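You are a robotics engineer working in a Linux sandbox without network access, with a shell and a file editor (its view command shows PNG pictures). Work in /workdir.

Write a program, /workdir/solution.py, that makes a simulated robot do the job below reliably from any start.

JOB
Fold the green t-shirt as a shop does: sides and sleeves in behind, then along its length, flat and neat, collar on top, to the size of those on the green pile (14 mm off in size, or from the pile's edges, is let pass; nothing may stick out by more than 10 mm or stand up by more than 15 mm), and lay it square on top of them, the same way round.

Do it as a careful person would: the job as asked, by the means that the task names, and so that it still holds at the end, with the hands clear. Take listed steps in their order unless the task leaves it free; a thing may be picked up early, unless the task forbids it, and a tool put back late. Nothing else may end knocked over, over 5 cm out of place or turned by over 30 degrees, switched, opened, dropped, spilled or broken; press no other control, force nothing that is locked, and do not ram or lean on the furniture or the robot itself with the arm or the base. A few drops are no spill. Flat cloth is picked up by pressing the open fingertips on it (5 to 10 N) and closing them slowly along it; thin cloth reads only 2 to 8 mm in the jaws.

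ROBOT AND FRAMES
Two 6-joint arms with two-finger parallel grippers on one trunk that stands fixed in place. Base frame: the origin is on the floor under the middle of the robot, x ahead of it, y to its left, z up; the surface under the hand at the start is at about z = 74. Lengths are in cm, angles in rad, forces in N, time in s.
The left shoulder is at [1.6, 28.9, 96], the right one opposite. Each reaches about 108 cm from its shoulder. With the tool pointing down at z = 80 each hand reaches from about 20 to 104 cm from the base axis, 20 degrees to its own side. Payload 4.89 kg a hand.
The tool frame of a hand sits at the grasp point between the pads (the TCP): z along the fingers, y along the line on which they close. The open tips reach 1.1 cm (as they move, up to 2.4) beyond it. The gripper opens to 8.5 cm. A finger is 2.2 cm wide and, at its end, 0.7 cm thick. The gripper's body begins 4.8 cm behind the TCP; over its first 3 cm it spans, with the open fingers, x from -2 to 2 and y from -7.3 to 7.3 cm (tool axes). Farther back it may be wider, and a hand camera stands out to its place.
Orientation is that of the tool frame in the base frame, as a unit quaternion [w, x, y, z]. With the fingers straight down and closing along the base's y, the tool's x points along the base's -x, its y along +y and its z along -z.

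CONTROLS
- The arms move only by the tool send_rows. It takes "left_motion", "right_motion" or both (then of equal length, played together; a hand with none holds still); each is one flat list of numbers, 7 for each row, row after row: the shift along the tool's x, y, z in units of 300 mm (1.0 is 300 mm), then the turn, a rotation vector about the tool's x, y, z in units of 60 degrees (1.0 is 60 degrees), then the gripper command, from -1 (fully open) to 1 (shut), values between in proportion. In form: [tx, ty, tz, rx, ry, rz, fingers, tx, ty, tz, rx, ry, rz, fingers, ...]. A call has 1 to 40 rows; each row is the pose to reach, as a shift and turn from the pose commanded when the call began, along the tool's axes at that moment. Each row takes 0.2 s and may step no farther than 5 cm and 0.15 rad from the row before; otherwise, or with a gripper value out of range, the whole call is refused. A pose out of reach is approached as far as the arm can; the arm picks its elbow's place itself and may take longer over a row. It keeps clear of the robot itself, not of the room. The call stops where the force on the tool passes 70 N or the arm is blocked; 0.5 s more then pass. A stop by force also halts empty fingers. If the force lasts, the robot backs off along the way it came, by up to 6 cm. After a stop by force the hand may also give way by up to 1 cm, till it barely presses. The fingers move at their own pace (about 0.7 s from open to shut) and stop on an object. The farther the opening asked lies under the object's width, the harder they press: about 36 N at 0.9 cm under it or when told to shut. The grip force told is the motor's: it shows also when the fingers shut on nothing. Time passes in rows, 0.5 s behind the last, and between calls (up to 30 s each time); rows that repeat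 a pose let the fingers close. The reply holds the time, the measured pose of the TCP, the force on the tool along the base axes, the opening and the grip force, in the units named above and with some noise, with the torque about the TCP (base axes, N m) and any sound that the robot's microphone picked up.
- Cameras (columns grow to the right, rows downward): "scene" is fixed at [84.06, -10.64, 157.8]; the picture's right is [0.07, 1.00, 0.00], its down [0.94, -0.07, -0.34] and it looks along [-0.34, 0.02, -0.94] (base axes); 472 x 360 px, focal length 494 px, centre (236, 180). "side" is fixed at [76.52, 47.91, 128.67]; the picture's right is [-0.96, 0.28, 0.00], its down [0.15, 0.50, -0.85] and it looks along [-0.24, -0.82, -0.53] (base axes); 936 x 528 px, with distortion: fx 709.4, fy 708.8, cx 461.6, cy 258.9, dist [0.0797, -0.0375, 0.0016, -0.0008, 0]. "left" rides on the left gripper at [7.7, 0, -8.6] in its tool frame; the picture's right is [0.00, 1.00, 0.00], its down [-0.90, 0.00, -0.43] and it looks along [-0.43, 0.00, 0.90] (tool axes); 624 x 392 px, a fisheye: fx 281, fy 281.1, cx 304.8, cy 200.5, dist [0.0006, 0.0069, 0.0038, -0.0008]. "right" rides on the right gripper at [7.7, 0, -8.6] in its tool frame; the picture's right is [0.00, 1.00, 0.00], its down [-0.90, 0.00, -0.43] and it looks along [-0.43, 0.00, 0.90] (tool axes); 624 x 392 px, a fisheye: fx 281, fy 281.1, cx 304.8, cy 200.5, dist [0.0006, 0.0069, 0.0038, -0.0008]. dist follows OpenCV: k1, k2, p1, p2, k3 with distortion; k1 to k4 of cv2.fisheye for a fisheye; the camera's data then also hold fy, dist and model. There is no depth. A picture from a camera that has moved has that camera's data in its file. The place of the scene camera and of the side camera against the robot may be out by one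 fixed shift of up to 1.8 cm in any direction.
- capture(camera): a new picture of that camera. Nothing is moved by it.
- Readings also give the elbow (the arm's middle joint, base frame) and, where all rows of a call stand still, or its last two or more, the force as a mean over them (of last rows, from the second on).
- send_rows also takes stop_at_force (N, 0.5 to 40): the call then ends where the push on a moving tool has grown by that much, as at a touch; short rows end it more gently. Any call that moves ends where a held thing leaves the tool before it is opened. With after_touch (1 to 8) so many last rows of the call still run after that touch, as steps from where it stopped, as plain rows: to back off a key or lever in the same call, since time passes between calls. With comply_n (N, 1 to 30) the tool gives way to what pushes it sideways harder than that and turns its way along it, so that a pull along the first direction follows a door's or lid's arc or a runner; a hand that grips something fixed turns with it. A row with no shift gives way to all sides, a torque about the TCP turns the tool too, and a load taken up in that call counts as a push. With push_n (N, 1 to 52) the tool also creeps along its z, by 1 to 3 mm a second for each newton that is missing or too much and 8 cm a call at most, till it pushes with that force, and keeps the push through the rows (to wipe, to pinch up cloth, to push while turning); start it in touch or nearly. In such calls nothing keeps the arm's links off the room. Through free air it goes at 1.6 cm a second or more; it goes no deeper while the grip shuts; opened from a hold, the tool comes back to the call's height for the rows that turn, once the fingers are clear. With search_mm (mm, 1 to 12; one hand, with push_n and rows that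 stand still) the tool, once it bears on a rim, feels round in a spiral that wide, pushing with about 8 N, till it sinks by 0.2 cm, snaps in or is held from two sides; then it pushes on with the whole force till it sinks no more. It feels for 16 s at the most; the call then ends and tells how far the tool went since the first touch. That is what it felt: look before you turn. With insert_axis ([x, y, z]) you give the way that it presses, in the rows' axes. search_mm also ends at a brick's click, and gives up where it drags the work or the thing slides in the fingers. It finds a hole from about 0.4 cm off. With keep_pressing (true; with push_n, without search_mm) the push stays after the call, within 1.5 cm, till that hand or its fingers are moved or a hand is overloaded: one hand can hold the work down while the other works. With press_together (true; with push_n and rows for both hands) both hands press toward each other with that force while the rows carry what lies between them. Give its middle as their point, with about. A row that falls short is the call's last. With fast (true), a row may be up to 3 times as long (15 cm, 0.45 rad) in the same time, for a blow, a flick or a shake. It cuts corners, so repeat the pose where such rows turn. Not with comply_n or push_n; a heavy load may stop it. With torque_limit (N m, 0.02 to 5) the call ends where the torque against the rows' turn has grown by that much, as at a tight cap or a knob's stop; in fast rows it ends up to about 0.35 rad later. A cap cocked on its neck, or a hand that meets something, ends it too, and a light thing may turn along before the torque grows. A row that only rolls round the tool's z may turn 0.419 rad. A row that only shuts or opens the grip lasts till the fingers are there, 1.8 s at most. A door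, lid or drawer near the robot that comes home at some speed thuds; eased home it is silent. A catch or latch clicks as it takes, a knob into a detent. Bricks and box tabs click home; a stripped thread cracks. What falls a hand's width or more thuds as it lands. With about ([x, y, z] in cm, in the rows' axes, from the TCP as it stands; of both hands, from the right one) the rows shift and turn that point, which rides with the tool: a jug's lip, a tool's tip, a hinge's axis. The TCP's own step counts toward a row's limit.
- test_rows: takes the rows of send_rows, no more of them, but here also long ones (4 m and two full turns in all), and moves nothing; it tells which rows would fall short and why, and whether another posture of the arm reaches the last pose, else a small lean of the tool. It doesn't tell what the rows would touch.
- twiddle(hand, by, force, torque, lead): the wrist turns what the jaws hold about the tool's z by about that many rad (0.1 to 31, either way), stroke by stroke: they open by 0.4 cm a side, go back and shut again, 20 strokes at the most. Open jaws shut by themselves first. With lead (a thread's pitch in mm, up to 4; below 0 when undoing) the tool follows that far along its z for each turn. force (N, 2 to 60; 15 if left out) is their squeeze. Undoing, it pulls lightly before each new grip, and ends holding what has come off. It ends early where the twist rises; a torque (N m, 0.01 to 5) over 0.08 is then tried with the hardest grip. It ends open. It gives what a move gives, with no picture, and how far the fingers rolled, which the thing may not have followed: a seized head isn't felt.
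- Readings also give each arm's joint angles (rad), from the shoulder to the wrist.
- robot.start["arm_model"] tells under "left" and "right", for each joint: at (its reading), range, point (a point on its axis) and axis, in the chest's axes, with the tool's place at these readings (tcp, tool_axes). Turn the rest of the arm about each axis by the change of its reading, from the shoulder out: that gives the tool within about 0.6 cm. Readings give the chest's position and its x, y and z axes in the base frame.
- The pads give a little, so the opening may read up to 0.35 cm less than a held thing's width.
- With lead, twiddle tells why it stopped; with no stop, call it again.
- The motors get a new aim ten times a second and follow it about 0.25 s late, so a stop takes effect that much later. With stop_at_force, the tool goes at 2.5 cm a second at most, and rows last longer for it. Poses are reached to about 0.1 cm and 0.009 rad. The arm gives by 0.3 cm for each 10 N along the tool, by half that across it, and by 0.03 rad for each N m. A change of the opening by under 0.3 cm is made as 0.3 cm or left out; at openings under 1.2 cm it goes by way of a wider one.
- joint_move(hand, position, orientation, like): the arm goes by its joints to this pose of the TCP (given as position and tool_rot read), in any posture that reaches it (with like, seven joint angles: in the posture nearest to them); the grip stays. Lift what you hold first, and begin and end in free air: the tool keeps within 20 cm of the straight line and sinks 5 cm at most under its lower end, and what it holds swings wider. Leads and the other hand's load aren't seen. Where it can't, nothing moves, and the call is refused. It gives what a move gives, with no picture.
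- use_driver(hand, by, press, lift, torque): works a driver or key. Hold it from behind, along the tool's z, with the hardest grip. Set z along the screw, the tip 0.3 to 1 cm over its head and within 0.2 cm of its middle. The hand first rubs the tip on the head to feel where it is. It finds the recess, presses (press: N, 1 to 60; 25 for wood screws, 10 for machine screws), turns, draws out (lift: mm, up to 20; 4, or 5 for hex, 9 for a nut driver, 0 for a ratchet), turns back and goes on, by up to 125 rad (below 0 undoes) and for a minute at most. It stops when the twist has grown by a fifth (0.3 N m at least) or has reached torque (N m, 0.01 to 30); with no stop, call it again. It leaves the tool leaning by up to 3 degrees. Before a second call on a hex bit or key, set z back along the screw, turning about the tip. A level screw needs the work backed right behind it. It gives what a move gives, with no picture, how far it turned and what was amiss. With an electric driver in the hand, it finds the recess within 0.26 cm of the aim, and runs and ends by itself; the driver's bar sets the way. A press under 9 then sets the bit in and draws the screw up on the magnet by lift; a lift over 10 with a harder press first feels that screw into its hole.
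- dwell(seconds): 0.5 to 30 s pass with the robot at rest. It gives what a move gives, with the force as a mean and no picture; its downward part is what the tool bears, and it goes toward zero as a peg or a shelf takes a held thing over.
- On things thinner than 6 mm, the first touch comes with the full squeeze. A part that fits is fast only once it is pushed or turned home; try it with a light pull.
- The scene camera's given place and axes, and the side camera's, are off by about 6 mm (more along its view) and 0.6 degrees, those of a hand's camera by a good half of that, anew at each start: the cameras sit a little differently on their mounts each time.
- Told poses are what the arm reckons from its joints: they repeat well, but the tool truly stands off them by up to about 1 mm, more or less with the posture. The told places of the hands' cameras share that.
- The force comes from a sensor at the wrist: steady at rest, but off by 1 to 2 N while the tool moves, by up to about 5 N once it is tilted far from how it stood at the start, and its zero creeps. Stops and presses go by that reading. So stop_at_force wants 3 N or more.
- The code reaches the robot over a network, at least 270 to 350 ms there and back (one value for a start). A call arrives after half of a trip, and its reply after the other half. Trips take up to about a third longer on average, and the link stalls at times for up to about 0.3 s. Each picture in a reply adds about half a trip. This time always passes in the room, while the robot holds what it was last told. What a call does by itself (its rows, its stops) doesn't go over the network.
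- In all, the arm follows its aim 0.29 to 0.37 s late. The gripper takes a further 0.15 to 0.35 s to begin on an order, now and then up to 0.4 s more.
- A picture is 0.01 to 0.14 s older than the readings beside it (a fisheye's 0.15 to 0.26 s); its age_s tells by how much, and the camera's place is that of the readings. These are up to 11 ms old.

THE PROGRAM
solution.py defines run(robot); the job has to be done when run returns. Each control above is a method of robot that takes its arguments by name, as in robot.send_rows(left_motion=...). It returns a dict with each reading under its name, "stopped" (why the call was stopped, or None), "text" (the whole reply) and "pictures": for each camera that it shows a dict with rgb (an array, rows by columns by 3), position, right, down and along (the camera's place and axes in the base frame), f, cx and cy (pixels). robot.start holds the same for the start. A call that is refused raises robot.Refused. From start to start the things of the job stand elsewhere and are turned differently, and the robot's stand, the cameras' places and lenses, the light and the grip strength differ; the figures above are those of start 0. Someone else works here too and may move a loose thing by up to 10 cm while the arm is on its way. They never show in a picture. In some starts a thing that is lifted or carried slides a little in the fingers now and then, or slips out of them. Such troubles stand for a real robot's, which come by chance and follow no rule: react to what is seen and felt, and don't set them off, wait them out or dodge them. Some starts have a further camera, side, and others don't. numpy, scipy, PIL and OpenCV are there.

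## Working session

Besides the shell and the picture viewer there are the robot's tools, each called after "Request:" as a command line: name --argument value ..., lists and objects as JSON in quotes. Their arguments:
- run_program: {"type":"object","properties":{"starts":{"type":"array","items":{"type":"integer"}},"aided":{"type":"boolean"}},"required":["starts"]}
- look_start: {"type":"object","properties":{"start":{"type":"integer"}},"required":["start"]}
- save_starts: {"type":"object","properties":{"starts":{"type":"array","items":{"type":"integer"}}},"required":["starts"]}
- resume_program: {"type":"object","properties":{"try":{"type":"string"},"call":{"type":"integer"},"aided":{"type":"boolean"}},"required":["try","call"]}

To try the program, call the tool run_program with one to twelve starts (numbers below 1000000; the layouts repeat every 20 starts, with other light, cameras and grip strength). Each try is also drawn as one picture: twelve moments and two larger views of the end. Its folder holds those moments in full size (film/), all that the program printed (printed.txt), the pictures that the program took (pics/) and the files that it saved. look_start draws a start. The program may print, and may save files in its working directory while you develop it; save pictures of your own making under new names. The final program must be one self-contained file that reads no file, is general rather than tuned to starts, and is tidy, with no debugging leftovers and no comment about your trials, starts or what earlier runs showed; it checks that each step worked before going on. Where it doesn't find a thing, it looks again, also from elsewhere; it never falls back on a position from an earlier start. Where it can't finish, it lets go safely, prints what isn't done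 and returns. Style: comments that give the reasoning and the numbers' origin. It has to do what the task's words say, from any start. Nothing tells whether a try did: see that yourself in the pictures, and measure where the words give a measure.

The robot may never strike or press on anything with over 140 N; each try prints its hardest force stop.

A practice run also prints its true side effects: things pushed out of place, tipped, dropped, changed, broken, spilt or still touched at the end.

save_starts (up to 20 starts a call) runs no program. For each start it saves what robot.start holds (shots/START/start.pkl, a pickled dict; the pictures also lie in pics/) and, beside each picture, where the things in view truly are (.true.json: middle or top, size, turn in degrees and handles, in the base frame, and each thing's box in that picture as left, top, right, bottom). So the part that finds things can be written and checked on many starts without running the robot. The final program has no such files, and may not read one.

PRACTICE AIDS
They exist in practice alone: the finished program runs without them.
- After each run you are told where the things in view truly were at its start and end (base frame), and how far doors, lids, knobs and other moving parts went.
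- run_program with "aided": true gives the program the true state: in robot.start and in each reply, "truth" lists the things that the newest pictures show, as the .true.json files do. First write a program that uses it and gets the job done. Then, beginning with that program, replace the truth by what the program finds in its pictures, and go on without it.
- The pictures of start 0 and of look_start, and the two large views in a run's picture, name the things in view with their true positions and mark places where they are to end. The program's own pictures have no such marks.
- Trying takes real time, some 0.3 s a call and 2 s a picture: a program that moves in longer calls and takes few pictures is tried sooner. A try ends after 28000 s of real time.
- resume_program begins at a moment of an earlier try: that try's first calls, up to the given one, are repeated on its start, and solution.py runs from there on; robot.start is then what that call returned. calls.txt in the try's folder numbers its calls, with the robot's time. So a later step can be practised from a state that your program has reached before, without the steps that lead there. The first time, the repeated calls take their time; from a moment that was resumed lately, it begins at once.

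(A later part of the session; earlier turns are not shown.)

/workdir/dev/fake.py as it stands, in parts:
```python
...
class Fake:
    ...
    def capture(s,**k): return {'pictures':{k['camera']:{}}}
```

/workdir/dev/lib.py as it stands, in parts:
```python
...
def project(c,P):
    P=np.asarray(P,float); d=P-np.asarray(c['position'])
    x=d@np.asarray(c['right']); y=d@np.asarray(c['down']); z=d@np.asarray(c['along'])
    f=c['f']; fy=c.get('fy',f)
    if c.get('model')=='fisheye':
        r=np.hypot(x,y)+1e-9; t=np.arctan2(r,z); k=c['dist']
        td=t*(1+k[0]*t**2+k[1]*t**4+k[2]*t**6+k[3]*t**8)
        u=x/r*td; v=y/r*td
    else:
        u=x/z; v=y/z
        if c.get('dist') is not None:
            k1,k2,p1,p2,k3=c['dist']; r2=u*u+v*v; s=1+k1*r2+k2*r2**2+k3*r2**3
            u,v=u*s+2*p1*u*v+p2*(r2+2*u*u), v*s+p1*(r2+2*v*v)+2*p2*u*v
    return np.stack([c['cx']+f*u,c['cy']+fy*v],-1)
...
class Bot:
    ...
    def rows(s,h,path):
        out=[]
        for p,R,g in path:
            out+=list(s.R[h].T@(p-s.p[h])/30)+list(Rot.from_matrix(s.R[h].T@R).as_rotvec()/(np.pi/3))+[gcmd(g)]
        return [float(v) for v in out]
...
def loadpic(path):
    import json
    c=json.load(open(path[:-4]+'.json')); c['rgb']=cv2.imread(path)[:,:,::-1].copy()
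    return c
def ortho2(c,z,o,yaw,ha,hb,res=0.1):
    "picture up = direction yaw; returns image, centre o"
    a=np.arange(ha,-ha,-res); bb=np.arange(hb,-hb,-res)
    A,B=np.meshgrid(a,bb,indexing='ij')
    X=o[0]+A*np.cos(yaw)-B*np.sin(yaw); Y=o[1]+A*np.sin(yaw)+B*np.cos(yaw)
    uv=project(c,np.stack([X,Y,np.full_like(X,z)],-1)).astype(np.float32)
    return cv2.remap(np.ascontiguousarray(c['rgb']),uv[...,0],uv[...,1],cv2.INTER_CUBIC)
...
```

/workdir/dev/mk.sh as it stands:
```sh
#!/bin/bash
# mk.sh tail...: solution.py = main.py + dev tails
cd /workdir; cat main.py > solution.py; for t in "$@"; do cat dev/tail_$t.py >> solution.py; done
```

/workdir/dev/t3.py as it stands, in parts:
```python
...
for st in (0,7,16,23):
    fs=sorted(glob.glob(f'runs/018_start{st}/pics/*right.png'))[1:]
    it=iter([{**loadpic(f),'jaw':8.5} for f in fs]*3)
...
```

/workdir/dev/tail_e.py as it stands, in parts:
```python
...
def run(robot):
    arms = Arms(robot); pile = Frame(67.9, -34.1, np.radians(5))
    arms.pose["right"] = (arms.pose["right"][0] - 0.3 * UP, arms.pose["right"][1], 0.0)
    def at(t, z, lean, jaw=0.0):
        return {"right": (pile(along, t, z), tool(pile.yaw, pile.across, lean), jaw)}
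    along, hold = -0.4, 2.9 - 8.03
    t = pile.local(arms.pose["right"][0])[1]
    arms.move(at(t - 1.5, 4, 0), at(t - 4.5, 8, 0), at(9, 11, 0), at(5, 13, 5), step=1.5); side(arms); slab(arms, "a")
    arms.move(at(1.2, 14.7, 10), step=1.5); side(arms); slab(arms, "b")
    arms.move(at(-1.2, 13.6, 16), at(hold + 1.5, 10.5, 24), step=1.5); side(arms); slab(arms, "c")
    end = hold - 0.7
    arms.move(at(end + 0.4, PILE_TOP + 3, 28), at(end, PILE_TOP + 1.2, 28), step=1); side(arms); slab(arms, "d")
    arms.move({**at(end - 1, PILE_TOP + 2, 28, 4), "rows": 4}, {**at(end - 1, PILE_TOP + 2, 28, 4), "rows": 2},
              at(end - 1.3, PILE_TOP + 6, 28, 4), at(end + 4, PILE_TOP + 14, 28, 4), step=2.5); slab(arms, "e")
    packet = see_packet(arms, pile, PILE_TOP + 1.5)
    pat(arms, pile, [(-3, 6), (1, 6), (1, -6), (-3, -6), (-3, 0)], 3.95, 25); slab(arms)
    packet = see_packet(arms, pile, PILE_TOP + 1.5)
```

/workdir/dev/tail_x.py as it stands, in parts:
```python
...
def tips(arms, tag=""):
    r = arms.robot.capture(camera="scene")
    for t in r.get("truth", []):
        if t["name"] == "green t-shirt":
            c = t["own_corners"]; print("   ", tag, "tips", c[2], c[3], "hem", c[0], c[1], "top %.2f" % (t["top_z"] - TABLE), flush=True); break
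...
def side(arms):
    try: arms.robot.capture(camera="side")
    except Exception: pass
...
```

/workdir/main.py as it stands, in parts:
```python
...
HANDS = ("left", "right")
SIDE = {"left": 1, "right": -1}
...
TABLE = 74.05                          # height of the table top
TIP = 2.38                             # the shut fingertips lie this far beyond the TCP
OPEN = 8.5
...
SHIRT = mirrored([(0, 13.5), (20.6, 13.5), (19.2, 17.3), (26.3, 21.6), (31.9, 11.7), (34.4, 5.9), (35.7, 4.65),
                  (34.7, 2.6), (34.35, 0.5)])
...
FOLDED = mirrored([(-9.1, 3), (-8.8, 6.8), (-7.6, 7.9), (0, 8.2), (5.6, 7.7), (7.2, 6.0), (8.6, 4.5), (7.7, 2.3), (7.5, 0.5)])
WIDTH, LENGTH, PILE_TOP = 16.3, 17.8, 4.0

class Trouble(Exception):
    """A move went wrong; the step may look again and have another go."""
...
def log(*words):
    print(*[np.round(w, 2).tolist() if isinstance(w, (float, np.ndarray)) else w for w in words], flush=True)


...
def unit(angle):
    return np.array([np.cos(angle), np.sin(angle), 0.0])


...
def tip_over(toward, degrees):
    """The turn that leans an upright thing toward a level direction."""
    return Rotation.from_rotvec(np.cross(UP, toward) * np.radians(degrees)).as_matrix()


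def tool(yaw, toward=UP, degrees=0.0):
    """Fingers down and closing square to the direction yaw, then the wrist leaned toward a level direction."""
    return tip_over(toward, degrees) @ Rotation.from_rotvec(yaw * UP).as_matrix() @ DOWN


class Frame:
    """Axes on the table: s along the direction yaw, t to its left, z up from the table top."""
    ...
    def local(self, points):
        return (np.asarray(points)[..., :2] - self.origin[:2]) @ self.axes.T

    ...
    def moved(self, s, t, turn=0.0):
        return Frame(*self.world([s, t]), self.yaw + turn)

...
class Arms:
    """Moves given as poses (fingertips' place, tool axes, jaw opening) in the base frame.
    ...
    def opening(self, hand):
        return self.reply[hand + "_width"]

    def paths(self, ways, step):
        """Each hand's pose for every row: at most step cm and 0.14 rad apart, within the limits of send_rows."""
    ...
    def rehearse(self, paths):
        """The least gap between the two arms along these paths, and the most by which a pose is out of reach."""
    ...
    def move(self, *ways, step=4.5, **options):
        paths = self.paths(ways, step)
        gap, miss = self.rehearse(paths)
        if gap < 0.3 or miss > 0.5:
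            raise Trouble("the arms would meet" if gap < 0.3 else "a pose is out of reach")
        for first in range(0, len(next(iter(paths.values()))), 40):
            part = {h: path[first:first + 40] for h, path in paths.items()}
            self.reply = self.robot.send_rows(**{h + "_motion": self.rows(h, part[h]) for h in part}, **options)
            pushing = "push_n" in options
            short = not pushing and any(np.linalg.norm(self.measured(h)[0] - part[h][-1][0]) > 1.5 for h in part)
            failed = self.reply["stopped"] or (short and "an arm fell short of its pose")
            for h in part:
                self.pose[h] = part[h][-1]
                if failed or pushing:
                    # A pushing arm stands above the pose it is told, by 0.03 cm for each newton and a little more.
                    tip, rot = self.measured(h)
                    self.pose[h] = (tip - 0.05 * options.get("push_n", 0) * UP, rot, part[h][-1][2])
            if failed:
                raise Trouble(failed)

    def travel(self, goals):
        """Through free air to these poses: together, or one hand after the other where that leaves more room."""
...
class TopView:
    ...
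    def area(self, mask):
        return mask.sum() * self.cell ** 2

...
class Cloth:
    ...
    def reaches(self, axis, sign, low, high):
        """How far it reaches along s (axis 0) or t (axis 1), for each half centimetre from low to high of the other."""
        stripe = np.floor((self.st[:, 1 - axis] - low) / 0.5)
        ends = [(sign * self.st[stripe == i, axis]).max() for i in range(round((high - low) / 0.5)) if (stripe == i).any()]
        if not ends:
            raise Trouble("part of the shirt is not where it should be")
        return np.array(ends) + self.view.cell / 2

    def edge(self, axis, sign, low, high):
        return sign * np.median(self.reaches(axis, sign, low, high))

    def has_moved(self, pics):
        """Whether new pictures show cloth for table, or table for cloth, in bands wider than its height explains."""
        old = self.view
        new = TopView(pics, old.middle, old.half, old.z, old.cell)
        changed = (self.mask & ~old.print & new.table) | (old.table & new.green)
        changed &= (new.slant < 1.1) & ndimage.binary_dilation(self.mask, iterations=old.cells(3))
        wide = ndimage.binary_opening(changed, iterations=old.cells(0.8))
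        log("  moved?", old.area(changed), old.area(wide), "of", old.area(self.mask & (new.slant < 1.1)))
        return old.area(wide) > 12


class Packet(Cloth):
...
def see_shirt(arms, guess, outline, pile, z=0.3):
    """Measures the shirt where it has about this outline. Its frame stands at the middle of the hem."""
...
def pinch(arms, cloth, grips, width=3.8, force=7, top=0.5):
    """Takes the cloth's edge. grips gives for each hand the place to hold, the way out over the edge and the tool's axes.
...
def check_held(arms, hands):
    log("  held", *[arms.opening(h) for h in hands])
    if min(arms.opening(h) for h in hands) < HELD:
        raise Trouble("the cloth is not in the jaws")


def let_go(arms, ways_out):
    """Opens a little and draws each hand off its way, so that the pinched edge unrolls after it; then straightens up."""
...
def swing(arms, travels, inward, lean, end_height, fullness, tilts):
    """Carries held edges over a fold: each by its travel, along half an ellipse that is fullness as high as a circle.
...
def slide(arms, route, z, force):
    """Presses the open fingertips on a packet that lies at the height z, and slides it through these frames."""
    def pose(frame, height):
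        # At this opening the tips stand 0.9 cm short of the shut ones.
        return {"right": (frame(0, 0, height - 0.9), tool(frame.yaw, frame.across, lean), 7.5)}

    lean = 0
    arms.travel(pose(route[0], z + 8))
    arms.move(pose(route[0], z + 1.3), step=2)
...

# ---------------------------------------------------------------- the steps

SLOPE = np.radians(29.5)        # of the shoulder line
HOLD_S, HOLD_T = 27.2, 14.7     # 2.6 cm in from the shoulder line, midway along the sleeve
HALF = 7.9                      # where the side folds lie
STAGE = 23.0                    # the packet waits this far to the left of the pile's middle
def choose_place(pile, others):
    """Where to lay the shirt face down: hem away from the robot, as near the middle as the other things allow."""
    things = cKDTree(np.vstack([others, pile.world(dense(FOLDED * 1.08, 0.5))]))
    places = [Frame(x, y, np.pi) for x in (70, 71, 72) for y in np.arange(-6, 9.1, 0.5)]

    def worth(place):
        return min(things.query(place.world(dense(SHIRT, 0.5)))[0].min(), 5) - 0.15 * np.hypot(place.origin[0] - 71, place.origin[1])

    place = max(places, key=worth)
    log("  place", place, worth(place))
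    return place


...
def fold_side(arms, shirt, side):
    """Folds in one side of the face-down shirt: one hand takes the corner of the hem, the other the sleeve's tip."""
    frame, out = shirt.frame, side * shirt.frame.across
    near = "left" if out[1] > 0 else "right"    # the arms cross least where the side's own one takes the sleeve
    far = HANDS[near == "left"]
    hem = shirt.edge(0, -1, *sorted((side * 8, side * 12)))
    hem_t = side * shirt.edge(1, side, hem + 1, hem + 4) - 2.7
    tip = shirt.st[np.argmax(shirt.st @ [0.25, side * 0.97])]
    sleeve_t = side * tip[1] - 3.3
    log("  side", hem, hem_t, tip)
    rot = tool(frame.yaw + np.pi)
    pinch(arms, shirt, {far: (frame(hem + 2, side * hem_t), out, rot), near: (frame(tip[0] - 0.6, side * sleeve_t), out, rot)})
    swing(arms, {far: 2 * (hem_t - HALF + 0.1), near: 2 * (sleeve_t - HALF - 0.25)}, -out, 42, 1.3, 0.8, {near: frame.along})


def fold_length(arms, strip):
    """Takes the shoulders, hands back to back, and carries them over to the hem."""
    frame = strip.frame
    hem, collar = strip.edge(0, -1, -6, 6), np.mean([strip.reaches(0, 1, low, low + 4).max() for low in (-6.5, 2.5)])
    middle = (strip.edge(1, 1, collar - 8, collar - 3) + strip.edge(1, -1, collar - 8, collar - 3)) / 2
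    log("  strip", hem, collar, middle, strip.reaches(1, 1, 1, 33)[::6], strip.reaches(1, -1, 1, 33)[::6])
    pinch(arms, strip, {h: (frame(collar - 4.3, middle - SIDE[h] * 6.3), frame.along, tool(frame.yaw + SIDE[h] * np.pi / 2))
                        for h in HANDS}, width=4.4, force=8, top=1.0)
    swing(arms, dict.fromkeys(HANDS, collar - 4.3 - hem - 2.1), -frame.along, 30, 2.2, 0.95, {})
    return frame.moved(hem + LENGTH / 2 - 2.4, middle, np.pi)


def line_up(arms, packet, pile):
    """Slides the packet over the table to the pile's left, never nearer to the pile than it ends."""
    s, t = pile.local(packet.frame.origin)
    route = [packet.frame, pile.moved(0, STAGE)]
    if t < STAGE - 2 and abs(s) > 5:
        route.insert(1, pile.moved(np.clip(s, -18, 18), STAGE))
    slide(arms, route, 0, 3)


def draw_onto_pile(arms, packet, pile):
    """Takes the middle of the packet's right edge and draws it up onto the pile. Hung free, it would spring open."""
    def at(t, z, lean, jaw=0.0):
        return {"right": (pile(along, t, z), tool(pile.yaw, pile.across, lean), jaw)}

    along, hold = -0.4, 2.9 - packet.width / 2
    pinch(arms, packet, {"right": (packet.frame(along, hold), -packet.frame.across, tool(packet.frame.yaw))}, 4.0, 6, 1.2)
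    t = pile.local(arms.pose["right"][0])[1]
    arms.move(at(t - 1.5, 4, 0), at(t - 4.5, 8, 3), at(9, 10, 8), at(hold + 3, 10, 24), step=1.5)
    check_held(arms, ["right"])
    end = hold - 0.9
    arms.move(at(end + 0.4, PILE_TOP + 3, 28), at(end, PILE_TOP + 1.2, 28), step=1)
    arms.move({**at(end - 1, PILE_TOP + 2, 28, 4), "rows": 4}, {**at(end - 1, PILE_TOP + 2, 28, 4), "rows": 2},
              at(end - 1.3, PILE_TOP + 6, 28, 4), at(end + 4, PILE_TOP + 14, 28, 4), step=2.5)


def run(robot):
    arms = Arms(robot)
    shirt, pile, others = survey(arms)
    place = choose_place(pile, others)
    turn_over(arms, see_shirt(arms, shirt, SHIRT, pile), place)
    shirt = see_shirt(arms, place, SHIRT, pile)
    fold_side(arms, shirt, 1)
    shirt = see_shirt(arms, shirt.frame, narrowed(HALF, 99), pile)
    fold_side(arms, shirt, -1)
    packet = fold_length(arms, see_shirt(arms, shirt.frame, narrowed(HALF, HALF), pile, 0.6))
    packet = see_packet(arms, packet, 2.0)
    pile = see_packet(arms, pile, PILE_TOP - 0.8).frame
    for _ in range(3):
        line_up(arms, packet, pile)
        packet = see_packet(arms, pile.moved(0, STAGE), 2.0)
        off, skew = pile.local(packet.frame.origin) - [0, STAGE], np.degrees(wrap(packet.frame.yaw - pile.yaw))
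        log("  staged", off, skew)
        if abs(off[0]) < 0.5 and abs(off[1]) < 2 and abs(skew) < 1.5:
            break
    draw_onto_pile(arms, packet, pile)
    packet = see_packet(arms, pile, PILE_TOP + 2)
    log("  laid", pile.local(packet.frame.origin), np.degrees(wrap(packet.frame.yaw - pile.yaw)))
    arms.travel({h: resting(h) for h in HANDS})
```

View /workdir/dev/s.png

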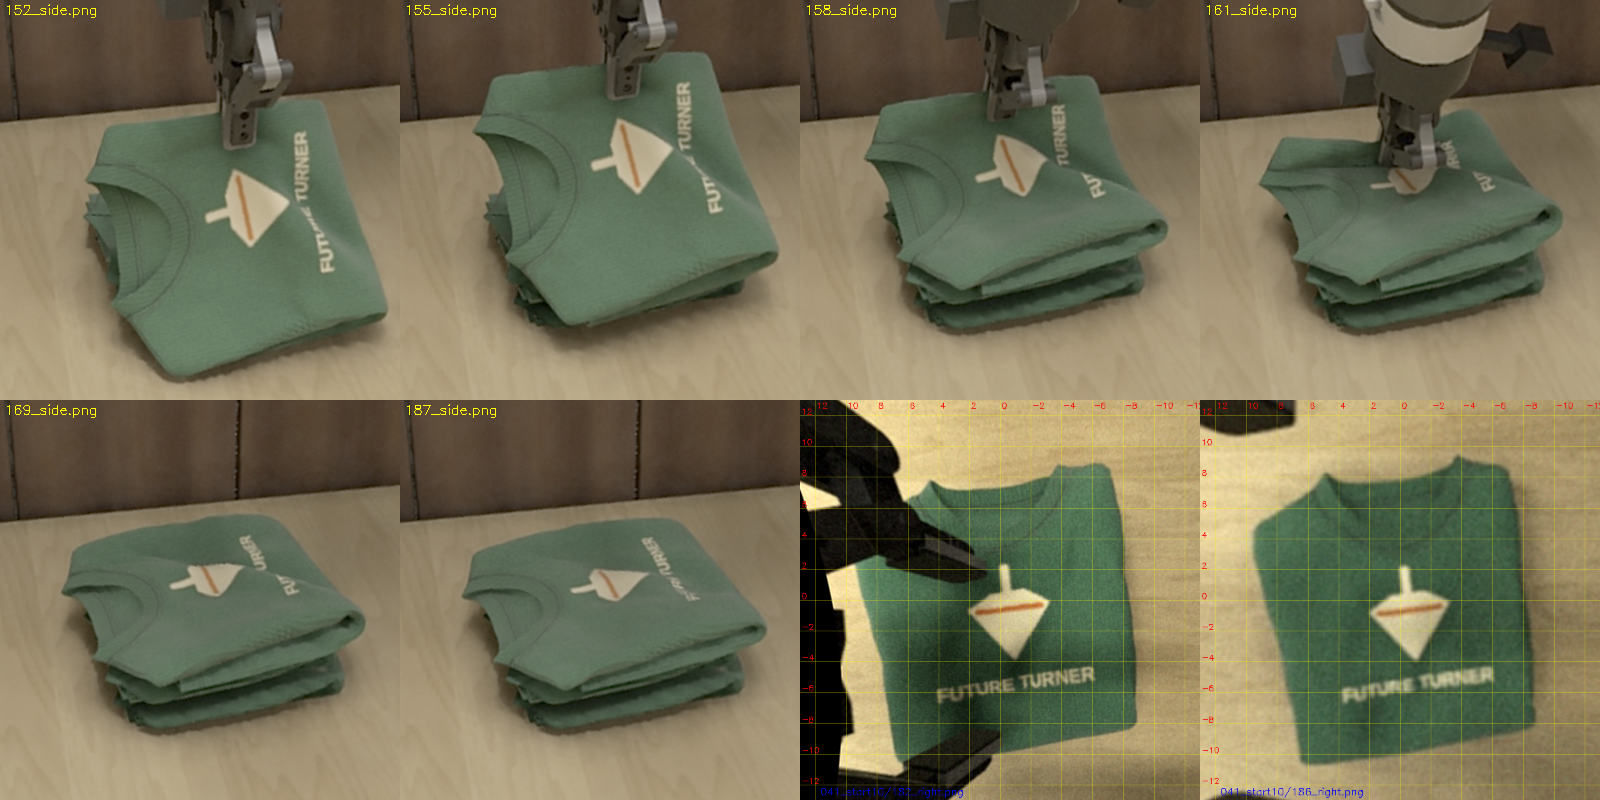

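```bash
cd /workdir
python3 - <<'P'
s=open('/workdir/main.py').read()
def rep(a,b):
    global s
    assert s.count(a)==1,a
    s=s.replace(a,b)
rep("""            if failed:
                raise Trouble(failed)
""","""            if failed and "left the tool" in failed and min(self.opening(h) for h in part) > 1.5:
                return self.move(ways[-1], step=step)    # open fingers that lift off cloth are stopped as if they lost it
            if failed:
                raise Trouble(failed)
""")
rep("""    def pose(frame, height):
        # At this opening the tips stand 0.9 cm short of the shut ones.
        return {"right": (frame(0, 0, height - 0.9), tool(frame.yaw, frame.across, lean), 7.5)}

    lean = 0
""","""    def pose(frame, height):
        # At this opening the tips stand 0.9 cm short of the shut ones.
        return {"right": (frame(0, 0, height - 0.9), tool(frame.yaw), 7.5)}

""")
rep('''

# ---------------------------------------------------------------- the steps
''','''

def pat(arms, frame, z, lean):
    """Creases the folds of a packet that lies at the height z with the open fingertips, which halves its loops.

    The stack gives to about 0.6 cm; aiming 0.4 cm lower makes some 10 N.
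    """
    rot = tool(frame.yaw + np.pi / 2, frame.across, lean)
    corner = rot @ [-1.1 if lean else 0, 0, 1.1 - TIP]    # the part of the wide-open tips that touches first

    def at(s, t, height, rows=1):
        return {"right": (frame(s, t, z + height) - corner, rot, OPEN), "rows": rows}

    spots = [(-2.7, 6.2), (-0.3, 6.2), (2.2, 6.2), (2.2, -6.2), (-0.3, -6.2), (-2.7, -6.2), (-2.9, -2), (-2.9, 2)]
    arms.travel({"right": at(*spots[0], 7)["right"]})
    for s, t in spots:
        arms.move(at(s, t, 4.4), at(s, t, 4.4), at(s, t, 0.2, 2), at(s, t, 0.2, 2))
        arms.move(at(s, t, 4.4))
    arms.move(at(0, 0, 9))


# ---------------------------------------------------------------- the steps
''')
rep("near: 2 * (sleeve_t - HALF - 0.25)}","near: 2 * (sleeve_t - HALF)}")
a=s.index('def fold_length'); b=s.index('def line_up')
s=s[:a]+'''def fold_length(arms, strip):
    """Carries the collar over to the hem. One wide pinch below the neck also clamps both sleeves, which cross there."""
    frame = strip.frame
    hem, collar = strip.edge(0, -1, -6, 6), np.mean([strip.reaches(0, 1, low, low + 4).max() for low in (-6.5, 2.5)])
    middle = (strip.edge(1, 1, collar - 12, collar - 3) + strip.edge(1, -1, collar - 12, collar - 3)) / 2
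    log("  strip", hem, collar, middle, strip.reaches(1, 1, 1, 33)[::9], strip.reaches(1, -1, 1, 33)[::9])
    # The wrist leans outward so that the outer finger reaches the table while the inner one stands on six layers.
    rot = tool(frame.yaw - np.pi / 2, frame.along, 8)
    pinch(arms, strip, {"right": (frame(collar - 7.4, middle), frame.along, rot)}, width=7.2, force=8, top=0.3)
    swing(arms, {"right": collar - hem - 12.3}, -frame.along, 45, 3, 0.95, {})
    return frame.moved(hem + LENGTH / 2 - 2.4, middle, np.pi)


'''+s[b:]
rep("along, hold = -0.4,","along, hold = 0.3,")
rep("4.0, 6, 1.2)","4.0, 6, 1.0)")
rep("""    arms.move(at(t - 1.5, 4, 0), at(t - 4.5, 8, 3), at(9, 10, 8), at(hold + 3, 10, 24), step=1.5)
""","""    arms.move(at(t - 1.5, 4, 0), at(t - 4.5, 8, 0), at(9, 11, 0), at(5, 13, 5), at(1.2, 14.7, 12), at(-1.2, 13.6, 18),
              at(hold + 1.5, 10.5, 26), step=1.5)
""")
rep("end = hold - 0.9","end = hold - 0.7")
rep("""    packet = see_packet(arms, packet, 2.0)
""","""    pat(arms, see_packet(arms, packet, 2.0).frame, 0, 0)
    packet = see_packet(arms, packet, 1.3)
""")
rep("pile.moved(0, STAGE), 2.0)","pile.moved(0, STAGE), 1.3)")
rep("""    packet = see_packet(arms, pile, PILE_TOP + 2)
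""","""    pat(arms, pile, PILE_TOP, 25)
    packet = see_packet(arms, pile, PILE_TOP + 1.3)
""")
rep("WIDTH, LENGTH, PILE_TOP = 16.3, 17.8, 4.0","WIDTH, LENGTH, PILE_TOP = 16.3, 17.8, 3.95")
rep("""        log("  moved?", old.area(changed), old.area(wide), "of", old.area(self.mask & (new.slant < 1.1)))
""","""        if old.area(wide):
            log("  moved?", old.area(changed), old.area(wide), "of", old.area(self.mask & (new.slant < 1.1)))
""")
rep("""    log("  held", *[arms.opening(h) for h in hands])
""","""    if min(arms.opening(h) for h in hands) < 0.2:
        log("  held", *[arms.opening(h) for h in hands])
""")
rep("""    log("  side", hem, hem_t, tip)
""","")
rep("""    log("  place", place, worth(place))
""","")
open('/workdir/main.py','w').write(s)
P
python3 - <<'P'
import sys; sys.path.insert(0,'/workdir')
from main import *
f=Frame(0,0,0); r=tool(np.pi/2,f.across,25); print(r@[-1.1,0,0], r@[1.1,0,0])
P
cat > dev/tail_truth.py <<'E'


# ---- dev tail
def _picture(self, hand):
    r = self.robot.capture(camera=hand)
    self.truth = r.get("truth", [])
    return {**r["pictures"][hand], "jaw": self.opening(hand)}
Arms.picture = _picture
def _wrap(f):
    def g(arms, *a, **k):
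        out = f(arms, *a, **k)
        for t in arms.truth:
            if t["name"] == "green t-shirt": print("    top %.2f" % (t["top_z"] - TABLE), *[np.round(out.frame.local(np.array(c)), 1).tolist() for c in t["own_corners"][2:]], flush=True)
        try: arms.robot.capture(camera="side")
        except Exception: pass
        return out
    return g
see_packet = _wrap(see_packet); see_shirt = _wrap(see_shirt)
E
dev/mk.sh truth
```

```text
[ 2.37938373e-16  9.96938566e-01 -4.64880088e-01] [-2.37938373e-16 -9.96938566e-01  4.64880088e-01]
```

Request:
run_program --starts '[20,43,67]' --aided true

```text
start 20: the program ran to its end; ended at 262 s after 136 calls; force stops 0; side effects: none; picture: runs/042_start20/film.png
truly, at the start (base frame, cm): green t-shirt middle [75.5, -7.5, 74.2], its own corners (two of the hem, then the upper outer ends) [[56.2, 4.3, 74.2], [58.6, -22.5, 74.4], [86.1, -27.6, 74.3], [82.5, 14.1, 74.3]], the middle of its top edge [91.6, -6.1, 74.2], 100% lying open; folded green t-shirt middle [72.5, -46.5, 77.0], turned -114.0 degrees; folded green t-shirt middle [72.2, -46.4, 75.0], turned -117.0 degrees; duster middle [71.2, 28.0, 75.8], its own corners [[68.7, 39.2, 74.5], [70.5, 29.5, 74.1], [80.1, 19.5, 74.8], [65.1, 30.9, 74.3]], 25% lying open
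truly, at the end (base frame, cm): green t-shirt middle [73.5, -42.4, 78.0], its own corners (two of the hem, then the upper outer ends) [[78.7, -33.8, 75.1], [81.4, -38.9, 75.1], [76.7, -44.2, 79.0], [81.1, -39.5, 77.0]], the middle of its top edge [79.9, -49.4, 78.2], 36% lying open; duster middle [71.2, 28.0, 75.8], its own corners [[68.7, 39.2, 74.5], [70.5, 29.5, 74.1], [80.1, 19.5, 74.8], [65.1, 30.9, 74.3]], 25% lying open; folded green t-shirt middle [72.5, -46.5, 77.0], turned -114.0 degrees; folded green t-shirt middle [72.2, -46.4, 75.0], turned -117.0 degrees
  survey (57.56, -9.09, 4.9 deg) (72.37, -45.50, -24.0 deg) [0.94, 0.95]
  shirt (57.57, -8.96, 5.0 deg) gaps [0.32, 0.47, 0.58] print 20.2
    top 0.85 [26.8, -21.1] [26.9, 20.8]
  shirt (71.73, -1.12, -178.0 deg) gaps [0.44, 1.47, 1.99] print 0.0
    top 1.55 [28.1, 19.9] [26.9, -20.7]
  shirt (70.77, -2.81, 178.0 deg) gaps [0.38, 1.32, 1.62] print 0.0
    top 3.35 [27.3, -3.5] [27.0, -20.3]
  moved? 24.62 2.92 of 556.61
  shirt (72.28, -2.64, 178.9 deg) gaps [0.38, 1.5, 1.83] print 0.0
    top 3.15 [28.7, -3.6] [28.0, 3.2]
  strip 1.56 35.45 -0.07 [6.0, 6.84, 6.92, 7.13, 7.22, 7.42, 7.63, 7.34] [-4.5, 7.8, 7.84, 7.88, 7.8, 7.59, 7.75, 7.54]
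  packet (62.76, -2.15, -0.5 deg) template (62.27, -2.79, 5.0 deg) size 14.48 14.36
    top 6.75 [4.1, 3.4] [5.2, -3.7]
  packet (64.15, -2.28, -0.9 deg) template (64.48, -2.24, -1.5 deg) size 15.2 17.47
    top 2.65 [3.0, 3.7] [3.9, -3.4]
  packet (72.24, -46.32, -24.8 deg) template (72.53, -46.73, -19.1 deg) size 15.3 16.57
    top 2.65 [-24.6, 41.2] [-20.9, 35.1]
  packet (81.85, -25.37, -25.1 deg) template (82.14, -25.54, -25.7 deg) size 15.3 17.5
    top 2.55 [3.1, 3.6] [4.0, -3.4]
  staged [-0.07, 0.05] -0.29
  packet (73.48, -44.01, -26.5 deg) template (73.55, -44.52, -15.1 deg) size 20.01 16.48
    top 6.35 [3.0, 1.3] [4.8, 7.4]
  laid [0.16, 2.62] -1.71

start 43: the program crashed; ended at 38 s after 19 calls; force stops 0; side effects: fair tee is still touched; picture: runs/042_start43/film.png
truly, at the start (base frame, cm): green t-shirt middle [67.7, 3.4, 74.2], its own corners (two of the hem, then the upper outer ends) [[49.3, 16.6, 74.2], [49.6, -10.3, 74.4], [76.7, -17.4, 74.3], [76.2, 24.4, 74.3]], the middle of its top edge [83.7, 3.6, 74.2], 100% lying open; duster middle [61.2, 38.0, 75.8], its own corners [[58.7, 49.2, 74.5], [60.5, 39.5, 74.1], [70.2, 29.5, 74.8], [55.1, 40.9, 74.3]], 25% lying open; folded green t-shirt middle [45.8, -27.3, 77.0], turned -73.0 degrees; folded green t-shirt middle [45.4, -26.5, 75.0], turned -75.0 degrees
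truly, at the end (base frame, cm): green t-shirt middle [51.5, 8.6, 77.0], its own corners (two of the hem, then the upper outer ends) [[68.2, 21.6, 74.2], [67.8, -4.6, 74.7], [48.1, -8.3, 80.2], [45.5, 28.7, 81.5]], the middle of its top edge [43.4, 8.0, 84.5], 79% lying open; folded green t-shirt middle [45.8, -27.3, 77.0], turned -73.0 degrees; folded green t-shirt middle [45.4, -26.5, 75.0], turned -75.0 degrees; duster middle [61.2, 38.0, 75.8], its own corners [[58.7, 49.2, 74.5], [60.5, 39.5, 74.1], [70.2, 29.5, 74.8], [55.1, 40.9, 74.3]], 25% lying open
  survey (49.14, 2.97, 0.7 deg) (45.83, -26.88, 18.0 deg) [0.96, 0.97]
  shirt (49.14, 3.13, 0.7 deg) gaps [0.16, 0.3, 0.49] print 21.19
    top 0.85 [27.3, -20.8] [27.3, 21.0]
Traceback (most recent call last):
  File "solution.py", line 677, in run
    turn_over(arms, see_shirt(arms, shirt, SHIRT, pile), place)
    ~~~~~~~~~^^^^^^^^^^^^^^^^^^^^^^^^^^^^^^^^^^^^^^^^^^^^^^^^^^
  File "solution.py", line 607, in turn_over
    arms.move(holding(end, 0, HOLD_S - 1, 135, 95, 0.7), holding(end, -11, HOLD_S - 7.5, 135, 95, 0.7),
    ~~~~~~~~~^^^^^^^^^^^^^^^^^^^^^^^^^^^^^^^^^^^^^^^^^^^^^^^^^^^^^^^^^^^^^^^^^^^^^^^^^^^^^^^^^^^^^^^^^^
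  File "solution.py", line 230, in move
    raise Trouble(failed)
<run_path>.Trouble: an arm fell short of its pose

start 67: the program ran to its end; ended at 257 s after 135 calls; force stops 0; side effects: none; picture: runs/042_start67/film.png
truly, at the start (base frame, cm): green t-shirt middle [69.1, 1.5, 74.2], its own corners (two of the hem, then the upper outer ends) [[52.8, 17.2, 74.2], [49.3, -9.5, 74.4], [75.0, -20.4, 74.3], [80.5, 21.0, 74.3]], the middle of its top edge [85.0, -0.6, 74.2], 100% lying open; folded green t-shirt middle [64.3, -40.4, 77.0], turned -63.0 degrees; folded green t-shirt middle [63.8, -39.8, 75.0], turned -66.0 degrees; duster middle [61.2, 38.1, 75.8], its own corners [[58.7, 49.2, 74.5], [60.5, 39.6, 74.1], [70.1, 29.6, 74.8], [55.1, 40.9, 74.3]], 25% lying open
truly, at the end (base frame, cm): green t-shirt middle [61.5, -36.1, 77.7], its own corners (two of the hem, then the upper outer ends) [[58.6, -26.5, 75.0], [65.2, -26.7, 75.0], [66.2, -35.5, 78.7], [63.7, -29.1, 77.0]], the middle of its top edge [70.7, -36.1, 78.2], 36% lying open; duster middle [61.2, 38.1, 75.8], its own corners [[58.7, 49.2, 74.5], [60.5, 39.6, 74.1], [70.1, 29.6, 74.8], [55.1, 40.9, 74.3]], 25% lying open; folded green t-shirt middle [64.3, -40.4, 77.0], turned -63.0 degrees; folded green t-shirt middle [63.8, -39.8, 75.0], turned -66.0 degrees
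  survey (50.86, 3.53, -7.6 deg) (63.00, -40.13, 114.0 deg) [0.98, 0.95]
  shirt (50.79, 3.58, -7.8 deg) gaps [0.11, 0.24, 0.36] print 20.47
    top 0.85 [27.2, -20.5] [27.1, 21.3]
  shirt (70.07, -0.15, 179.5 deg) gaps [0.44, 0.9, 1.32] print 0.0
    top 1.95 [26.2, 19.6] [26.4, -20.3]
  shirt (69.78, -1.37, 177.5 deg) gaps [0.23, 1.21, 1.7] print 0.0
    top 2.95 [25.4, -3.8] [26.6, -20.3]
  shirt (69.87, -1.39, 177.6 deg) gaps [0.22, 1.42, 1.69] print 0.0
    top 3.55 [25.3, -4.2] [26.6, 3.5]
  strip 0.14 33.8 -0.07 [7.83, 7.89, 7.82, 7.64, 7.57, 7.51, 7.57, 6.24] [7.95, 7.89, 7.95, 7.89, 7.83, 7.64, 7.58, 7.15]
  packet (62.62, -0.73, -2.0 deg) template (63.72, -0.71, -2.3 deg) size 15.48 15.49
    top 5.55 [1.1, 4.2] [3.4, -3.7]
  packet (63.26, -0.75, -2.1 deg) template (63.59, -0.74, -2.6 deg) size 15.77 17.45
    top 2.85 [0.9, 4.0] [2.8, -3.7]
  packet (64.47, -40.38, 25.7 deg) template (64.86, -40.08, 24.1 deg) size 15.75 17.09
    top 2.85 [18.7, 39.3] [16.8, 31.6]
  packet (54.43, -19.62, 24.9 deg) template (54.74, -19.43, 24.5 deg) size 15.78 17.49
    top 2.75 [1.0, 4.1] [2.8, -3.7]
  staged [-0.04, 0.06] -0.79
  packet (63.21, -37.24, 21.0 deg) template (64.34, -38.68, 32.3 deg) size 21.37 16.64
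    top 6.95 [3.4, 0.6] [3.4, 7.4]
  laid [0.23, 3.37] -4.74
```

```bash
cd /workdir
cat > dev/views.py <<'P'
# views.py run-prefix [px]: for each start of a run a row of the measuring top views (wide and straight down)
import sys,glob,os; sys.path.insert(0,'dev'); sys.path.insert(0,'.')
from lib import *
px=int(sys.argv[2]) if len(sys.argv)>2 else 260; rows=[]; pick=sys.argv[3].split(',') if len(sys.argv)>3 else None
for D in sorted(glob.glob('runs/'+sys.argv[1]+'*')):
    ims=[]
    for f in sorted(glob.glob(D+'/pics/*right.png'))[1:]:
        c=loadpic(f); p=np.array(c['position']); al=c['along'][2]
        if p[2]<93 or f.split('/')[-1][:3]=='000': continue
        if al<-0.995: o,h,z=p[:2],13,p[2]-33
        elif abs(p[2]-119.05)<0.5: o,h,z=p[:2]+[11.25,0],25,74.4
        else: continue
        im=ortho2(c,z,o,0,h,h,2*h/px)[:px,:px]; im=np.clip(im*(200/np.percentile(im[...,1],90)),0,255); im=(255*(im/255)**0.8).astype(np.uint8)
        cv2.putText(im,D.split('start')[1]+'/'+f.split('/')[-1][:3],(2,12),0,0.45,(0,0,255),1); ims.append(im)
    ims=ims[2:]
    if pick: ims=[ims[int(i)] for i in pick if -len(ims)<=int(i)<len(ims)]
    rows.append(ims)
n=max(map(len,rows))
cv2.imwrite('dev/s.png',np.vstack([np.hstack(r+[np.zeros((px,px,3),np.uint8)]*(n-len(r))) for r in rows])[:,:,::-1])
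P
python3 dev/views.py 042 300 1,2,3,4,5,-1; cat runs/042_start43/calls.txt | tail -3
```

```text
17 26.8 s send_rows
18 31.9 s send_rows
19 37.4 s send_rows
```

View /workdir/dev/s.png

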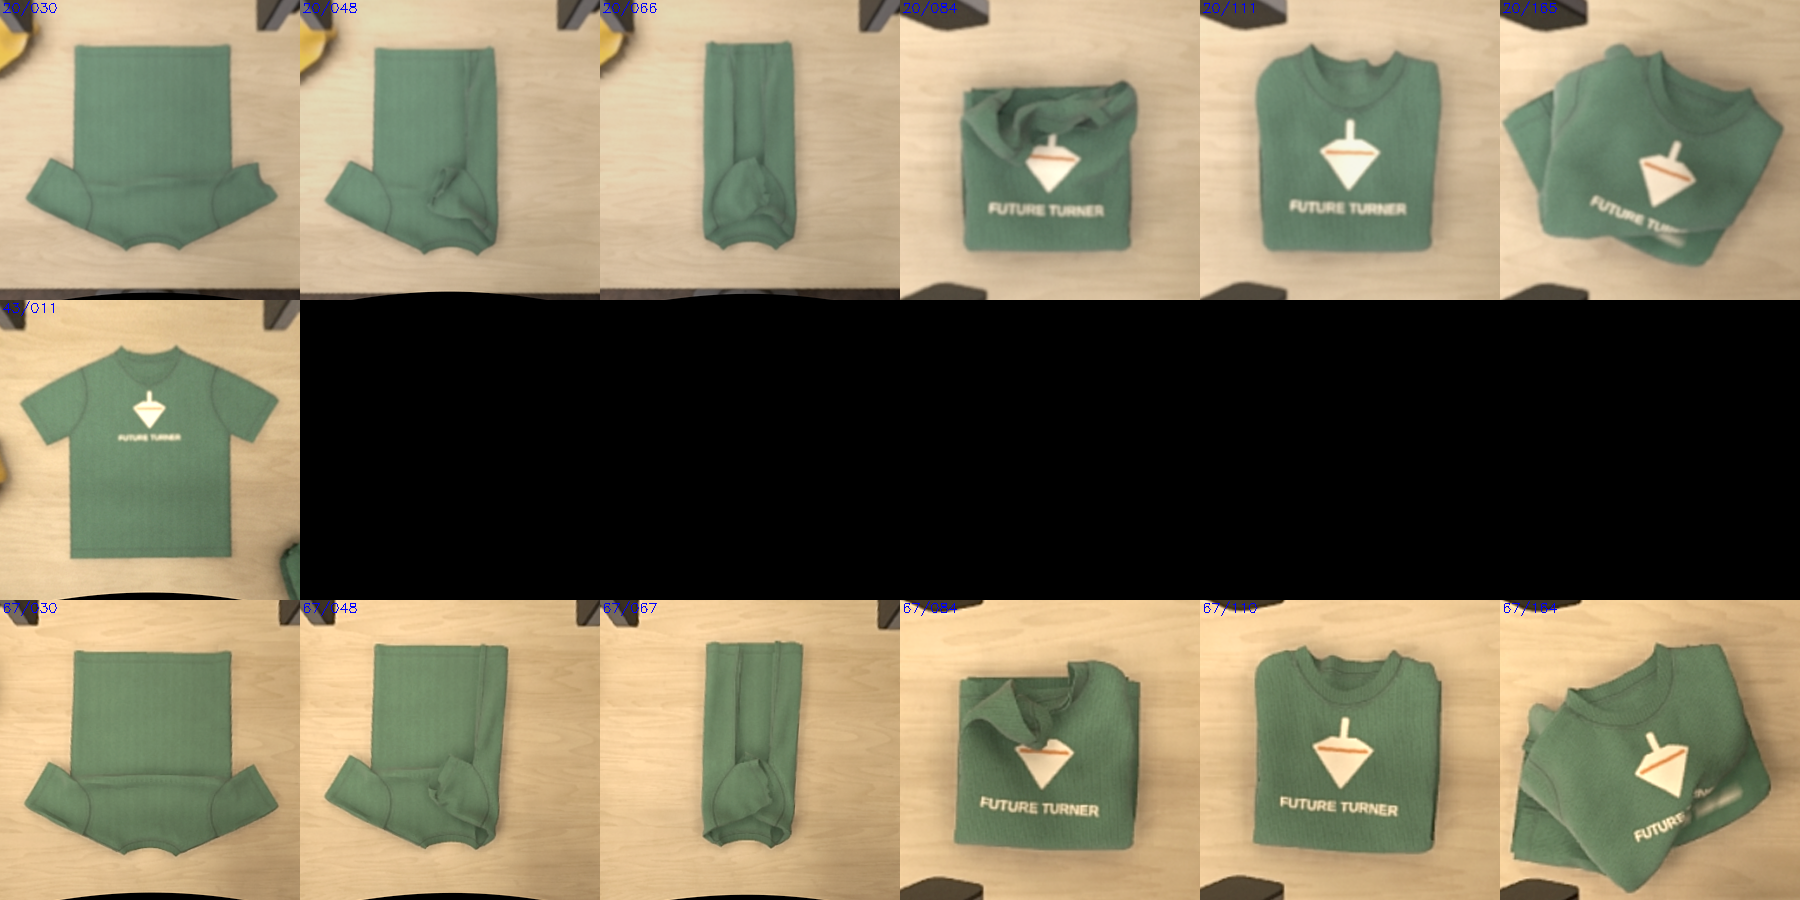

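```bash
cd /workdir; cat > dev/tail_e.py <<'E'

def run(robot):
    arms = Arms(robot)
    def holding(frame, s, z, rolled, leaned, spread):
        poses = {}
        for h in HANDS:
            out = frame.yaw + SIDE[h] * SLOPE
            rot = tip_over(-frame.along, rolled) @ tool(out - SIDE[h] * np.pi / 2, unit(out), leaned)
            poses[h] = (frame(s, SIDE[h] * (HOLD_T + spread), z), rot, 0.0)
        return poses
    for x, y in [(70, 8), (72, 8), (74, 8), (76, 8), (71, 5), (71, 3), (73, 5), (71, -4), (71, -6)]:
        end = Frame(x, y, np.pi).moved(-1.2, 0, np.pi)
        ways = [holding(end, 0, HOLD_S - 1, 135, 95, 0.7), holding(end, -11, HOLD_S - 7.5, 135, 95, 0.7),
              holding(end, 4 - HOLD_S, 12, 145, 108, 0.7), holding(end, -0.7 - HOLD_S, 5, 165, 132, 0.5),
              holding(end, -1.7 - HOLD_S, 1.5, 172, 141, 0.4)]
        p = arms.paths(ways, 4)
        r = robot.test_rows(**{h + "_motion": arms.rows(h, p[h]) for h in p})
        print(x, y, len(p["left"]), np.round(arms.rehearse(p), 1), r["text"][:330].replace("\n", " | "), flush=True)
    print(r.keys())
E
dev/mk.sh e
```

```text
(no output)
```

Request:
resume_program --try "runs/042_start43" --call 18 --aided true

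```text
start 43: the program ran to its end; ended at 36 s after 9 calls; force stops 0; side effects: fair tee is still touched; picture: runs/043_start43/film.png
truly, at the start (base frame, cm): green t-shirt middle [67.7, 3.4, 74.2], its own corners (two of the hem, then the upper outer ends) [[49.3, 16.6, 74.2], [49.6, -10.3, 74.4], [76.7, -17.4, 74.3], [76.2, 24.4, 74.3]], the middle of its top edge [83.7, 3.6, 74.2], 100% lying open; duster middle [61.2, 38.0, 75.8], its own corners [[58.7, 49.2, 74.5], [60.5, 39.5, 74.1], [70.2, 29.5, 74.8], [55.1, 40.9, 74.3]], 25% lying open; folded green t-shirt middle [45.8, -27.3, 77.0], turned -73.0 degrees; folded green t-shirt middle [45.4, -26.5, 75.0], turned -75.0 degrees
truly, at the end (base frame, cm): green t-shirt middle [75.1, 8.5, 94.0], its own corners (two of the hem, then the upper outer ends) [[74.5, 21.4, 76.0], [74.7, -4.5, 76.2], [78.8, -8.9, 102.3], [75.9, 28.7, 102.8]], the middle of its top edge [74.1, 8.1, 107.2], 17% lying open; duster middle [61.2, 38.0, 75.8], its own corners [[58.7, 49.2, 74.5], [60.5, 39.5, 74.1], [70.2, 29.5, 74.8], [55.1, 40.9, 74.3]], 25% lying open; folded green t-shirt middle [45.8, -27.3, 77.0], turned -73.0 degrees
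70 8 14 [28.2  0. ] left hand would fall short: row 13, 14 (row 13: the arm would meet the robot's body; short by 2.6 cm and 0.07 rad; no clear posture reaches the last pose from here; it does with the tool turned by [0.122, 0.227, -0.017] rad about the base axes)
72 8 13 [28.2  0. ] every row is in reach
74 8 13 [28.2  0. ] every row is in reach
76 8 13 [28.2  0. ] every row is in reach
71 5 14 [28.2  0. ] every row is in reach
71 3 14 [28.2  0. ] every row is in reach
73 5 14 [28.2  0. ] every row is in reach
71 -4 16 [28.2  0. ] every row is in reach
71 -6 16 [28.2  0. ] every row is in reach
dict_keys(['stopped', 'text', 'every row is in reach', 'truth', 'pictures'])
```

```bash
cd /workdir
ls runs/042_start67/pics | head -8 | tr '\n' ' '; ls runs/042_start20/pics | head -8| tr '\n' ' '; sed -n 15,24p runs/042_start67/calls.txt | tr '\n' ';'
cat > dev/tail_e.py <<'E'

def run(robot):
    arms = Arms(robot); pile = Frame(64.3, -40.4, 0.47)
    for h in HANDS: arms.pose[h] = (*arms.pose[h][:2], 0.0)
    def holding(frame, s, z, rolled, leaned, spread):
        poses = {}
        for h in HANDS:
            out = frame.yaw + SIDE[h] * SLOPE
            rot = tip_over(-frame.along, rolled) @ tool(out - SIDE[h] * np.pi / 2, unit(out), leaned)
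            poses[h] = (frame(s, SIDE[h] * (HOLD_T + spread), z), rot, 0.0)
        return poses
    place = Frame(71, 0, np.pi); end = place.moved(-1.2, 0, np.pi); print(arms.pose["left"][0], arms.pose["right"][0])
    for w in [[holding(end, 0, HOLD_S - 1, 135, 95, 0.7), holding(end, -11, HOLD_S - 7.5, 135, 95, 0.7)],
              [holding(end, 4 - HOLD_S, 12, 145, 108, 0.7)], [holding(end, -0.7 - HOLD_S, 5, 165, 132, 0.5)],
              [holding(end, -1.7 - HOLD_S, 1.5, 172, 141, 0.4)]]:
        arms.move(*w, step=2); side(arms); tips(arms)
    let_go(arms, {h: unit(place.yaw - SIDE[h] * SLOPE) for h in HANDS}); side(arms)
    shirt = see_shirt(arms, place, SHIRT, pile); f = shirt.frame
    log("len", shirt.edge(0, -1, -6, 6), shirt.reaches(0, 1, -6.5, 6.5).max())
    def at(s, t, z): return {h: (f(s, -SIDE[h] * t, z - 0.9), tool(0), 7.5) for h in HANDS}
    arms.travel(at(28, 9.5, 6)); arms.move(at(28, 9.5, 0.6)); arms.move({**at(28, 9.5, 0.6), "rows": 6}, push_n=3)
    z = arms.pose["right"][0][2] - TABLE + 0.9
    arms.move(at(31, 9.8, z), {**at(31, 9.8, z), "rows": 2}, step=0.8, push_n=3); arms.move(at(31, 9.8, 6))
    shirt = see_shirt(arms, place, SHIRT, pile)
    log("len", shirt.edge(0, -1, -6, 6), shirt.reaches(0, 1, -6.5, 6.5).max())
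E
dev/mk.sh truth x e
```

```text
000_left.json 000_left.png 000_right.json 000_right.png 000_scene.json 000_scene.png 000_side.json 000_side.png 000_left.json 000_left.png 000_right.json 000_right.png 000_scene.json 000_scene.png 000_side.json 000_side.png 15 19.9 s send_rows;16 22.3 s send_rows;17 25.2 s send_rows;18 30.2 s send_rows;19 36.2 s send_rows;20 38.9 s send_rows;21 42.8 s send_rows;22 44.2 s send_rows;23 44.5 s capture;24 45.2 s capture;
```

Request:
resume_program --try "runs/042_start67" --call 18 --aided true

```text
start 67: the program ran to its end; ended at 71 s after 30 calls; force stops 0; side effects: none; picture: runs/044_start67/film.png
truly, at the start (base frame, cm): green t-shirt middle [69.1, 1.5, 74.2], its own corners (two of the hem, then the upper outer ends) [[52.8, 17.2, 74.2], [49.3, -9.5, 74.4], [75.0, -20.4, 74.3], [80.5, 21.0, 74.3]], the middle of its top edge [85.0, -0.6, 74.2], 100% lying open; folded green t-shirt middle [64.3, -40.4, 77.0], turned -63.0 degrees; folded green t-shirt middle [63.8, -39.8, 75.0], turned -66.0 degrees; duster middle [61.2, 38.1, 75.8], its own corners [[58.7, 49.2, 74.5], [60.5, 39.6, 74.1], [70.1, 29.6, 74.8], [55.1, 40.9, 74.3]], 25% lying open
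truly, at the end (base frame, cm): green t-shirt middle [48.8, 0.5, 74.3], its own corners (two of the hem, then the upper outer ends) [[66.8, 13.7, 74.2], [66.5, -12.6, 74.8], [40.4, -19.6, 75.2], [41.0, 20.7, 75.2]], the middle of its top edge [34.0, 0.6, 74.2], 99% lying open; duster middle [61.2, 38.1, 75.8], its own corners [[58.7, 49.2, 74.5], [60.5, 39.6, 74.1], [70.1, 29.6, 74.8], [55.1, 40.9, 74.3]], 25% lying open
[ 76.16554774  15.3718282  103.24900039] [ 76.28775718 -15.27733441 103.24681065]
     tips [63.9, -18.8, 93.3] [63.5, 20.3, 92.4] hem [73.9, 13.1, 74.9] [73.7, -12.7, 74.6] top 25.05
     tips [51.9, -18.5, 85.9] [51.6, 20.1, 84.7] hem [69.4, 13.2, 74.2] [69.0, -12.9, 74.5] top 17.35
     tips [47.5, -17.8, 79.7] [47.1, 19.9, 78.4] hem [69.4, 13.2, 74.2] [68.9, -12.9, 74.6] top 9.65
     tips [46.5, -17.8, 76.6] [46.1, 19.7, 76.3] hem [69.4, 13.2, 74.2] [68.9, -12.9, 74.6] top 4.85
  shirt (70.07, -0.34, 178.8 deg) gaps [0.48, 0.93, 1.37] print 0.0
    top 2.05 [26.3, 19.7] [26.5, -20.3]
len 0.79 34.31
  shirt (67.14, -0.17, 179.0 deg) gaps [0.33, 0.89, 1.25] print 0.0
    top 1.95 [26.4, 19.9] [26.5, -20.4]
len 0.4 34.33
```

```bash
cd /workdir; python3 dev/zs.py 4 440 22 '_side' 70,0,86 62,0,82 56,0,78 54,0,76 53,0,75 53,0,75 50,0,75
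```

```text
(no output)
```

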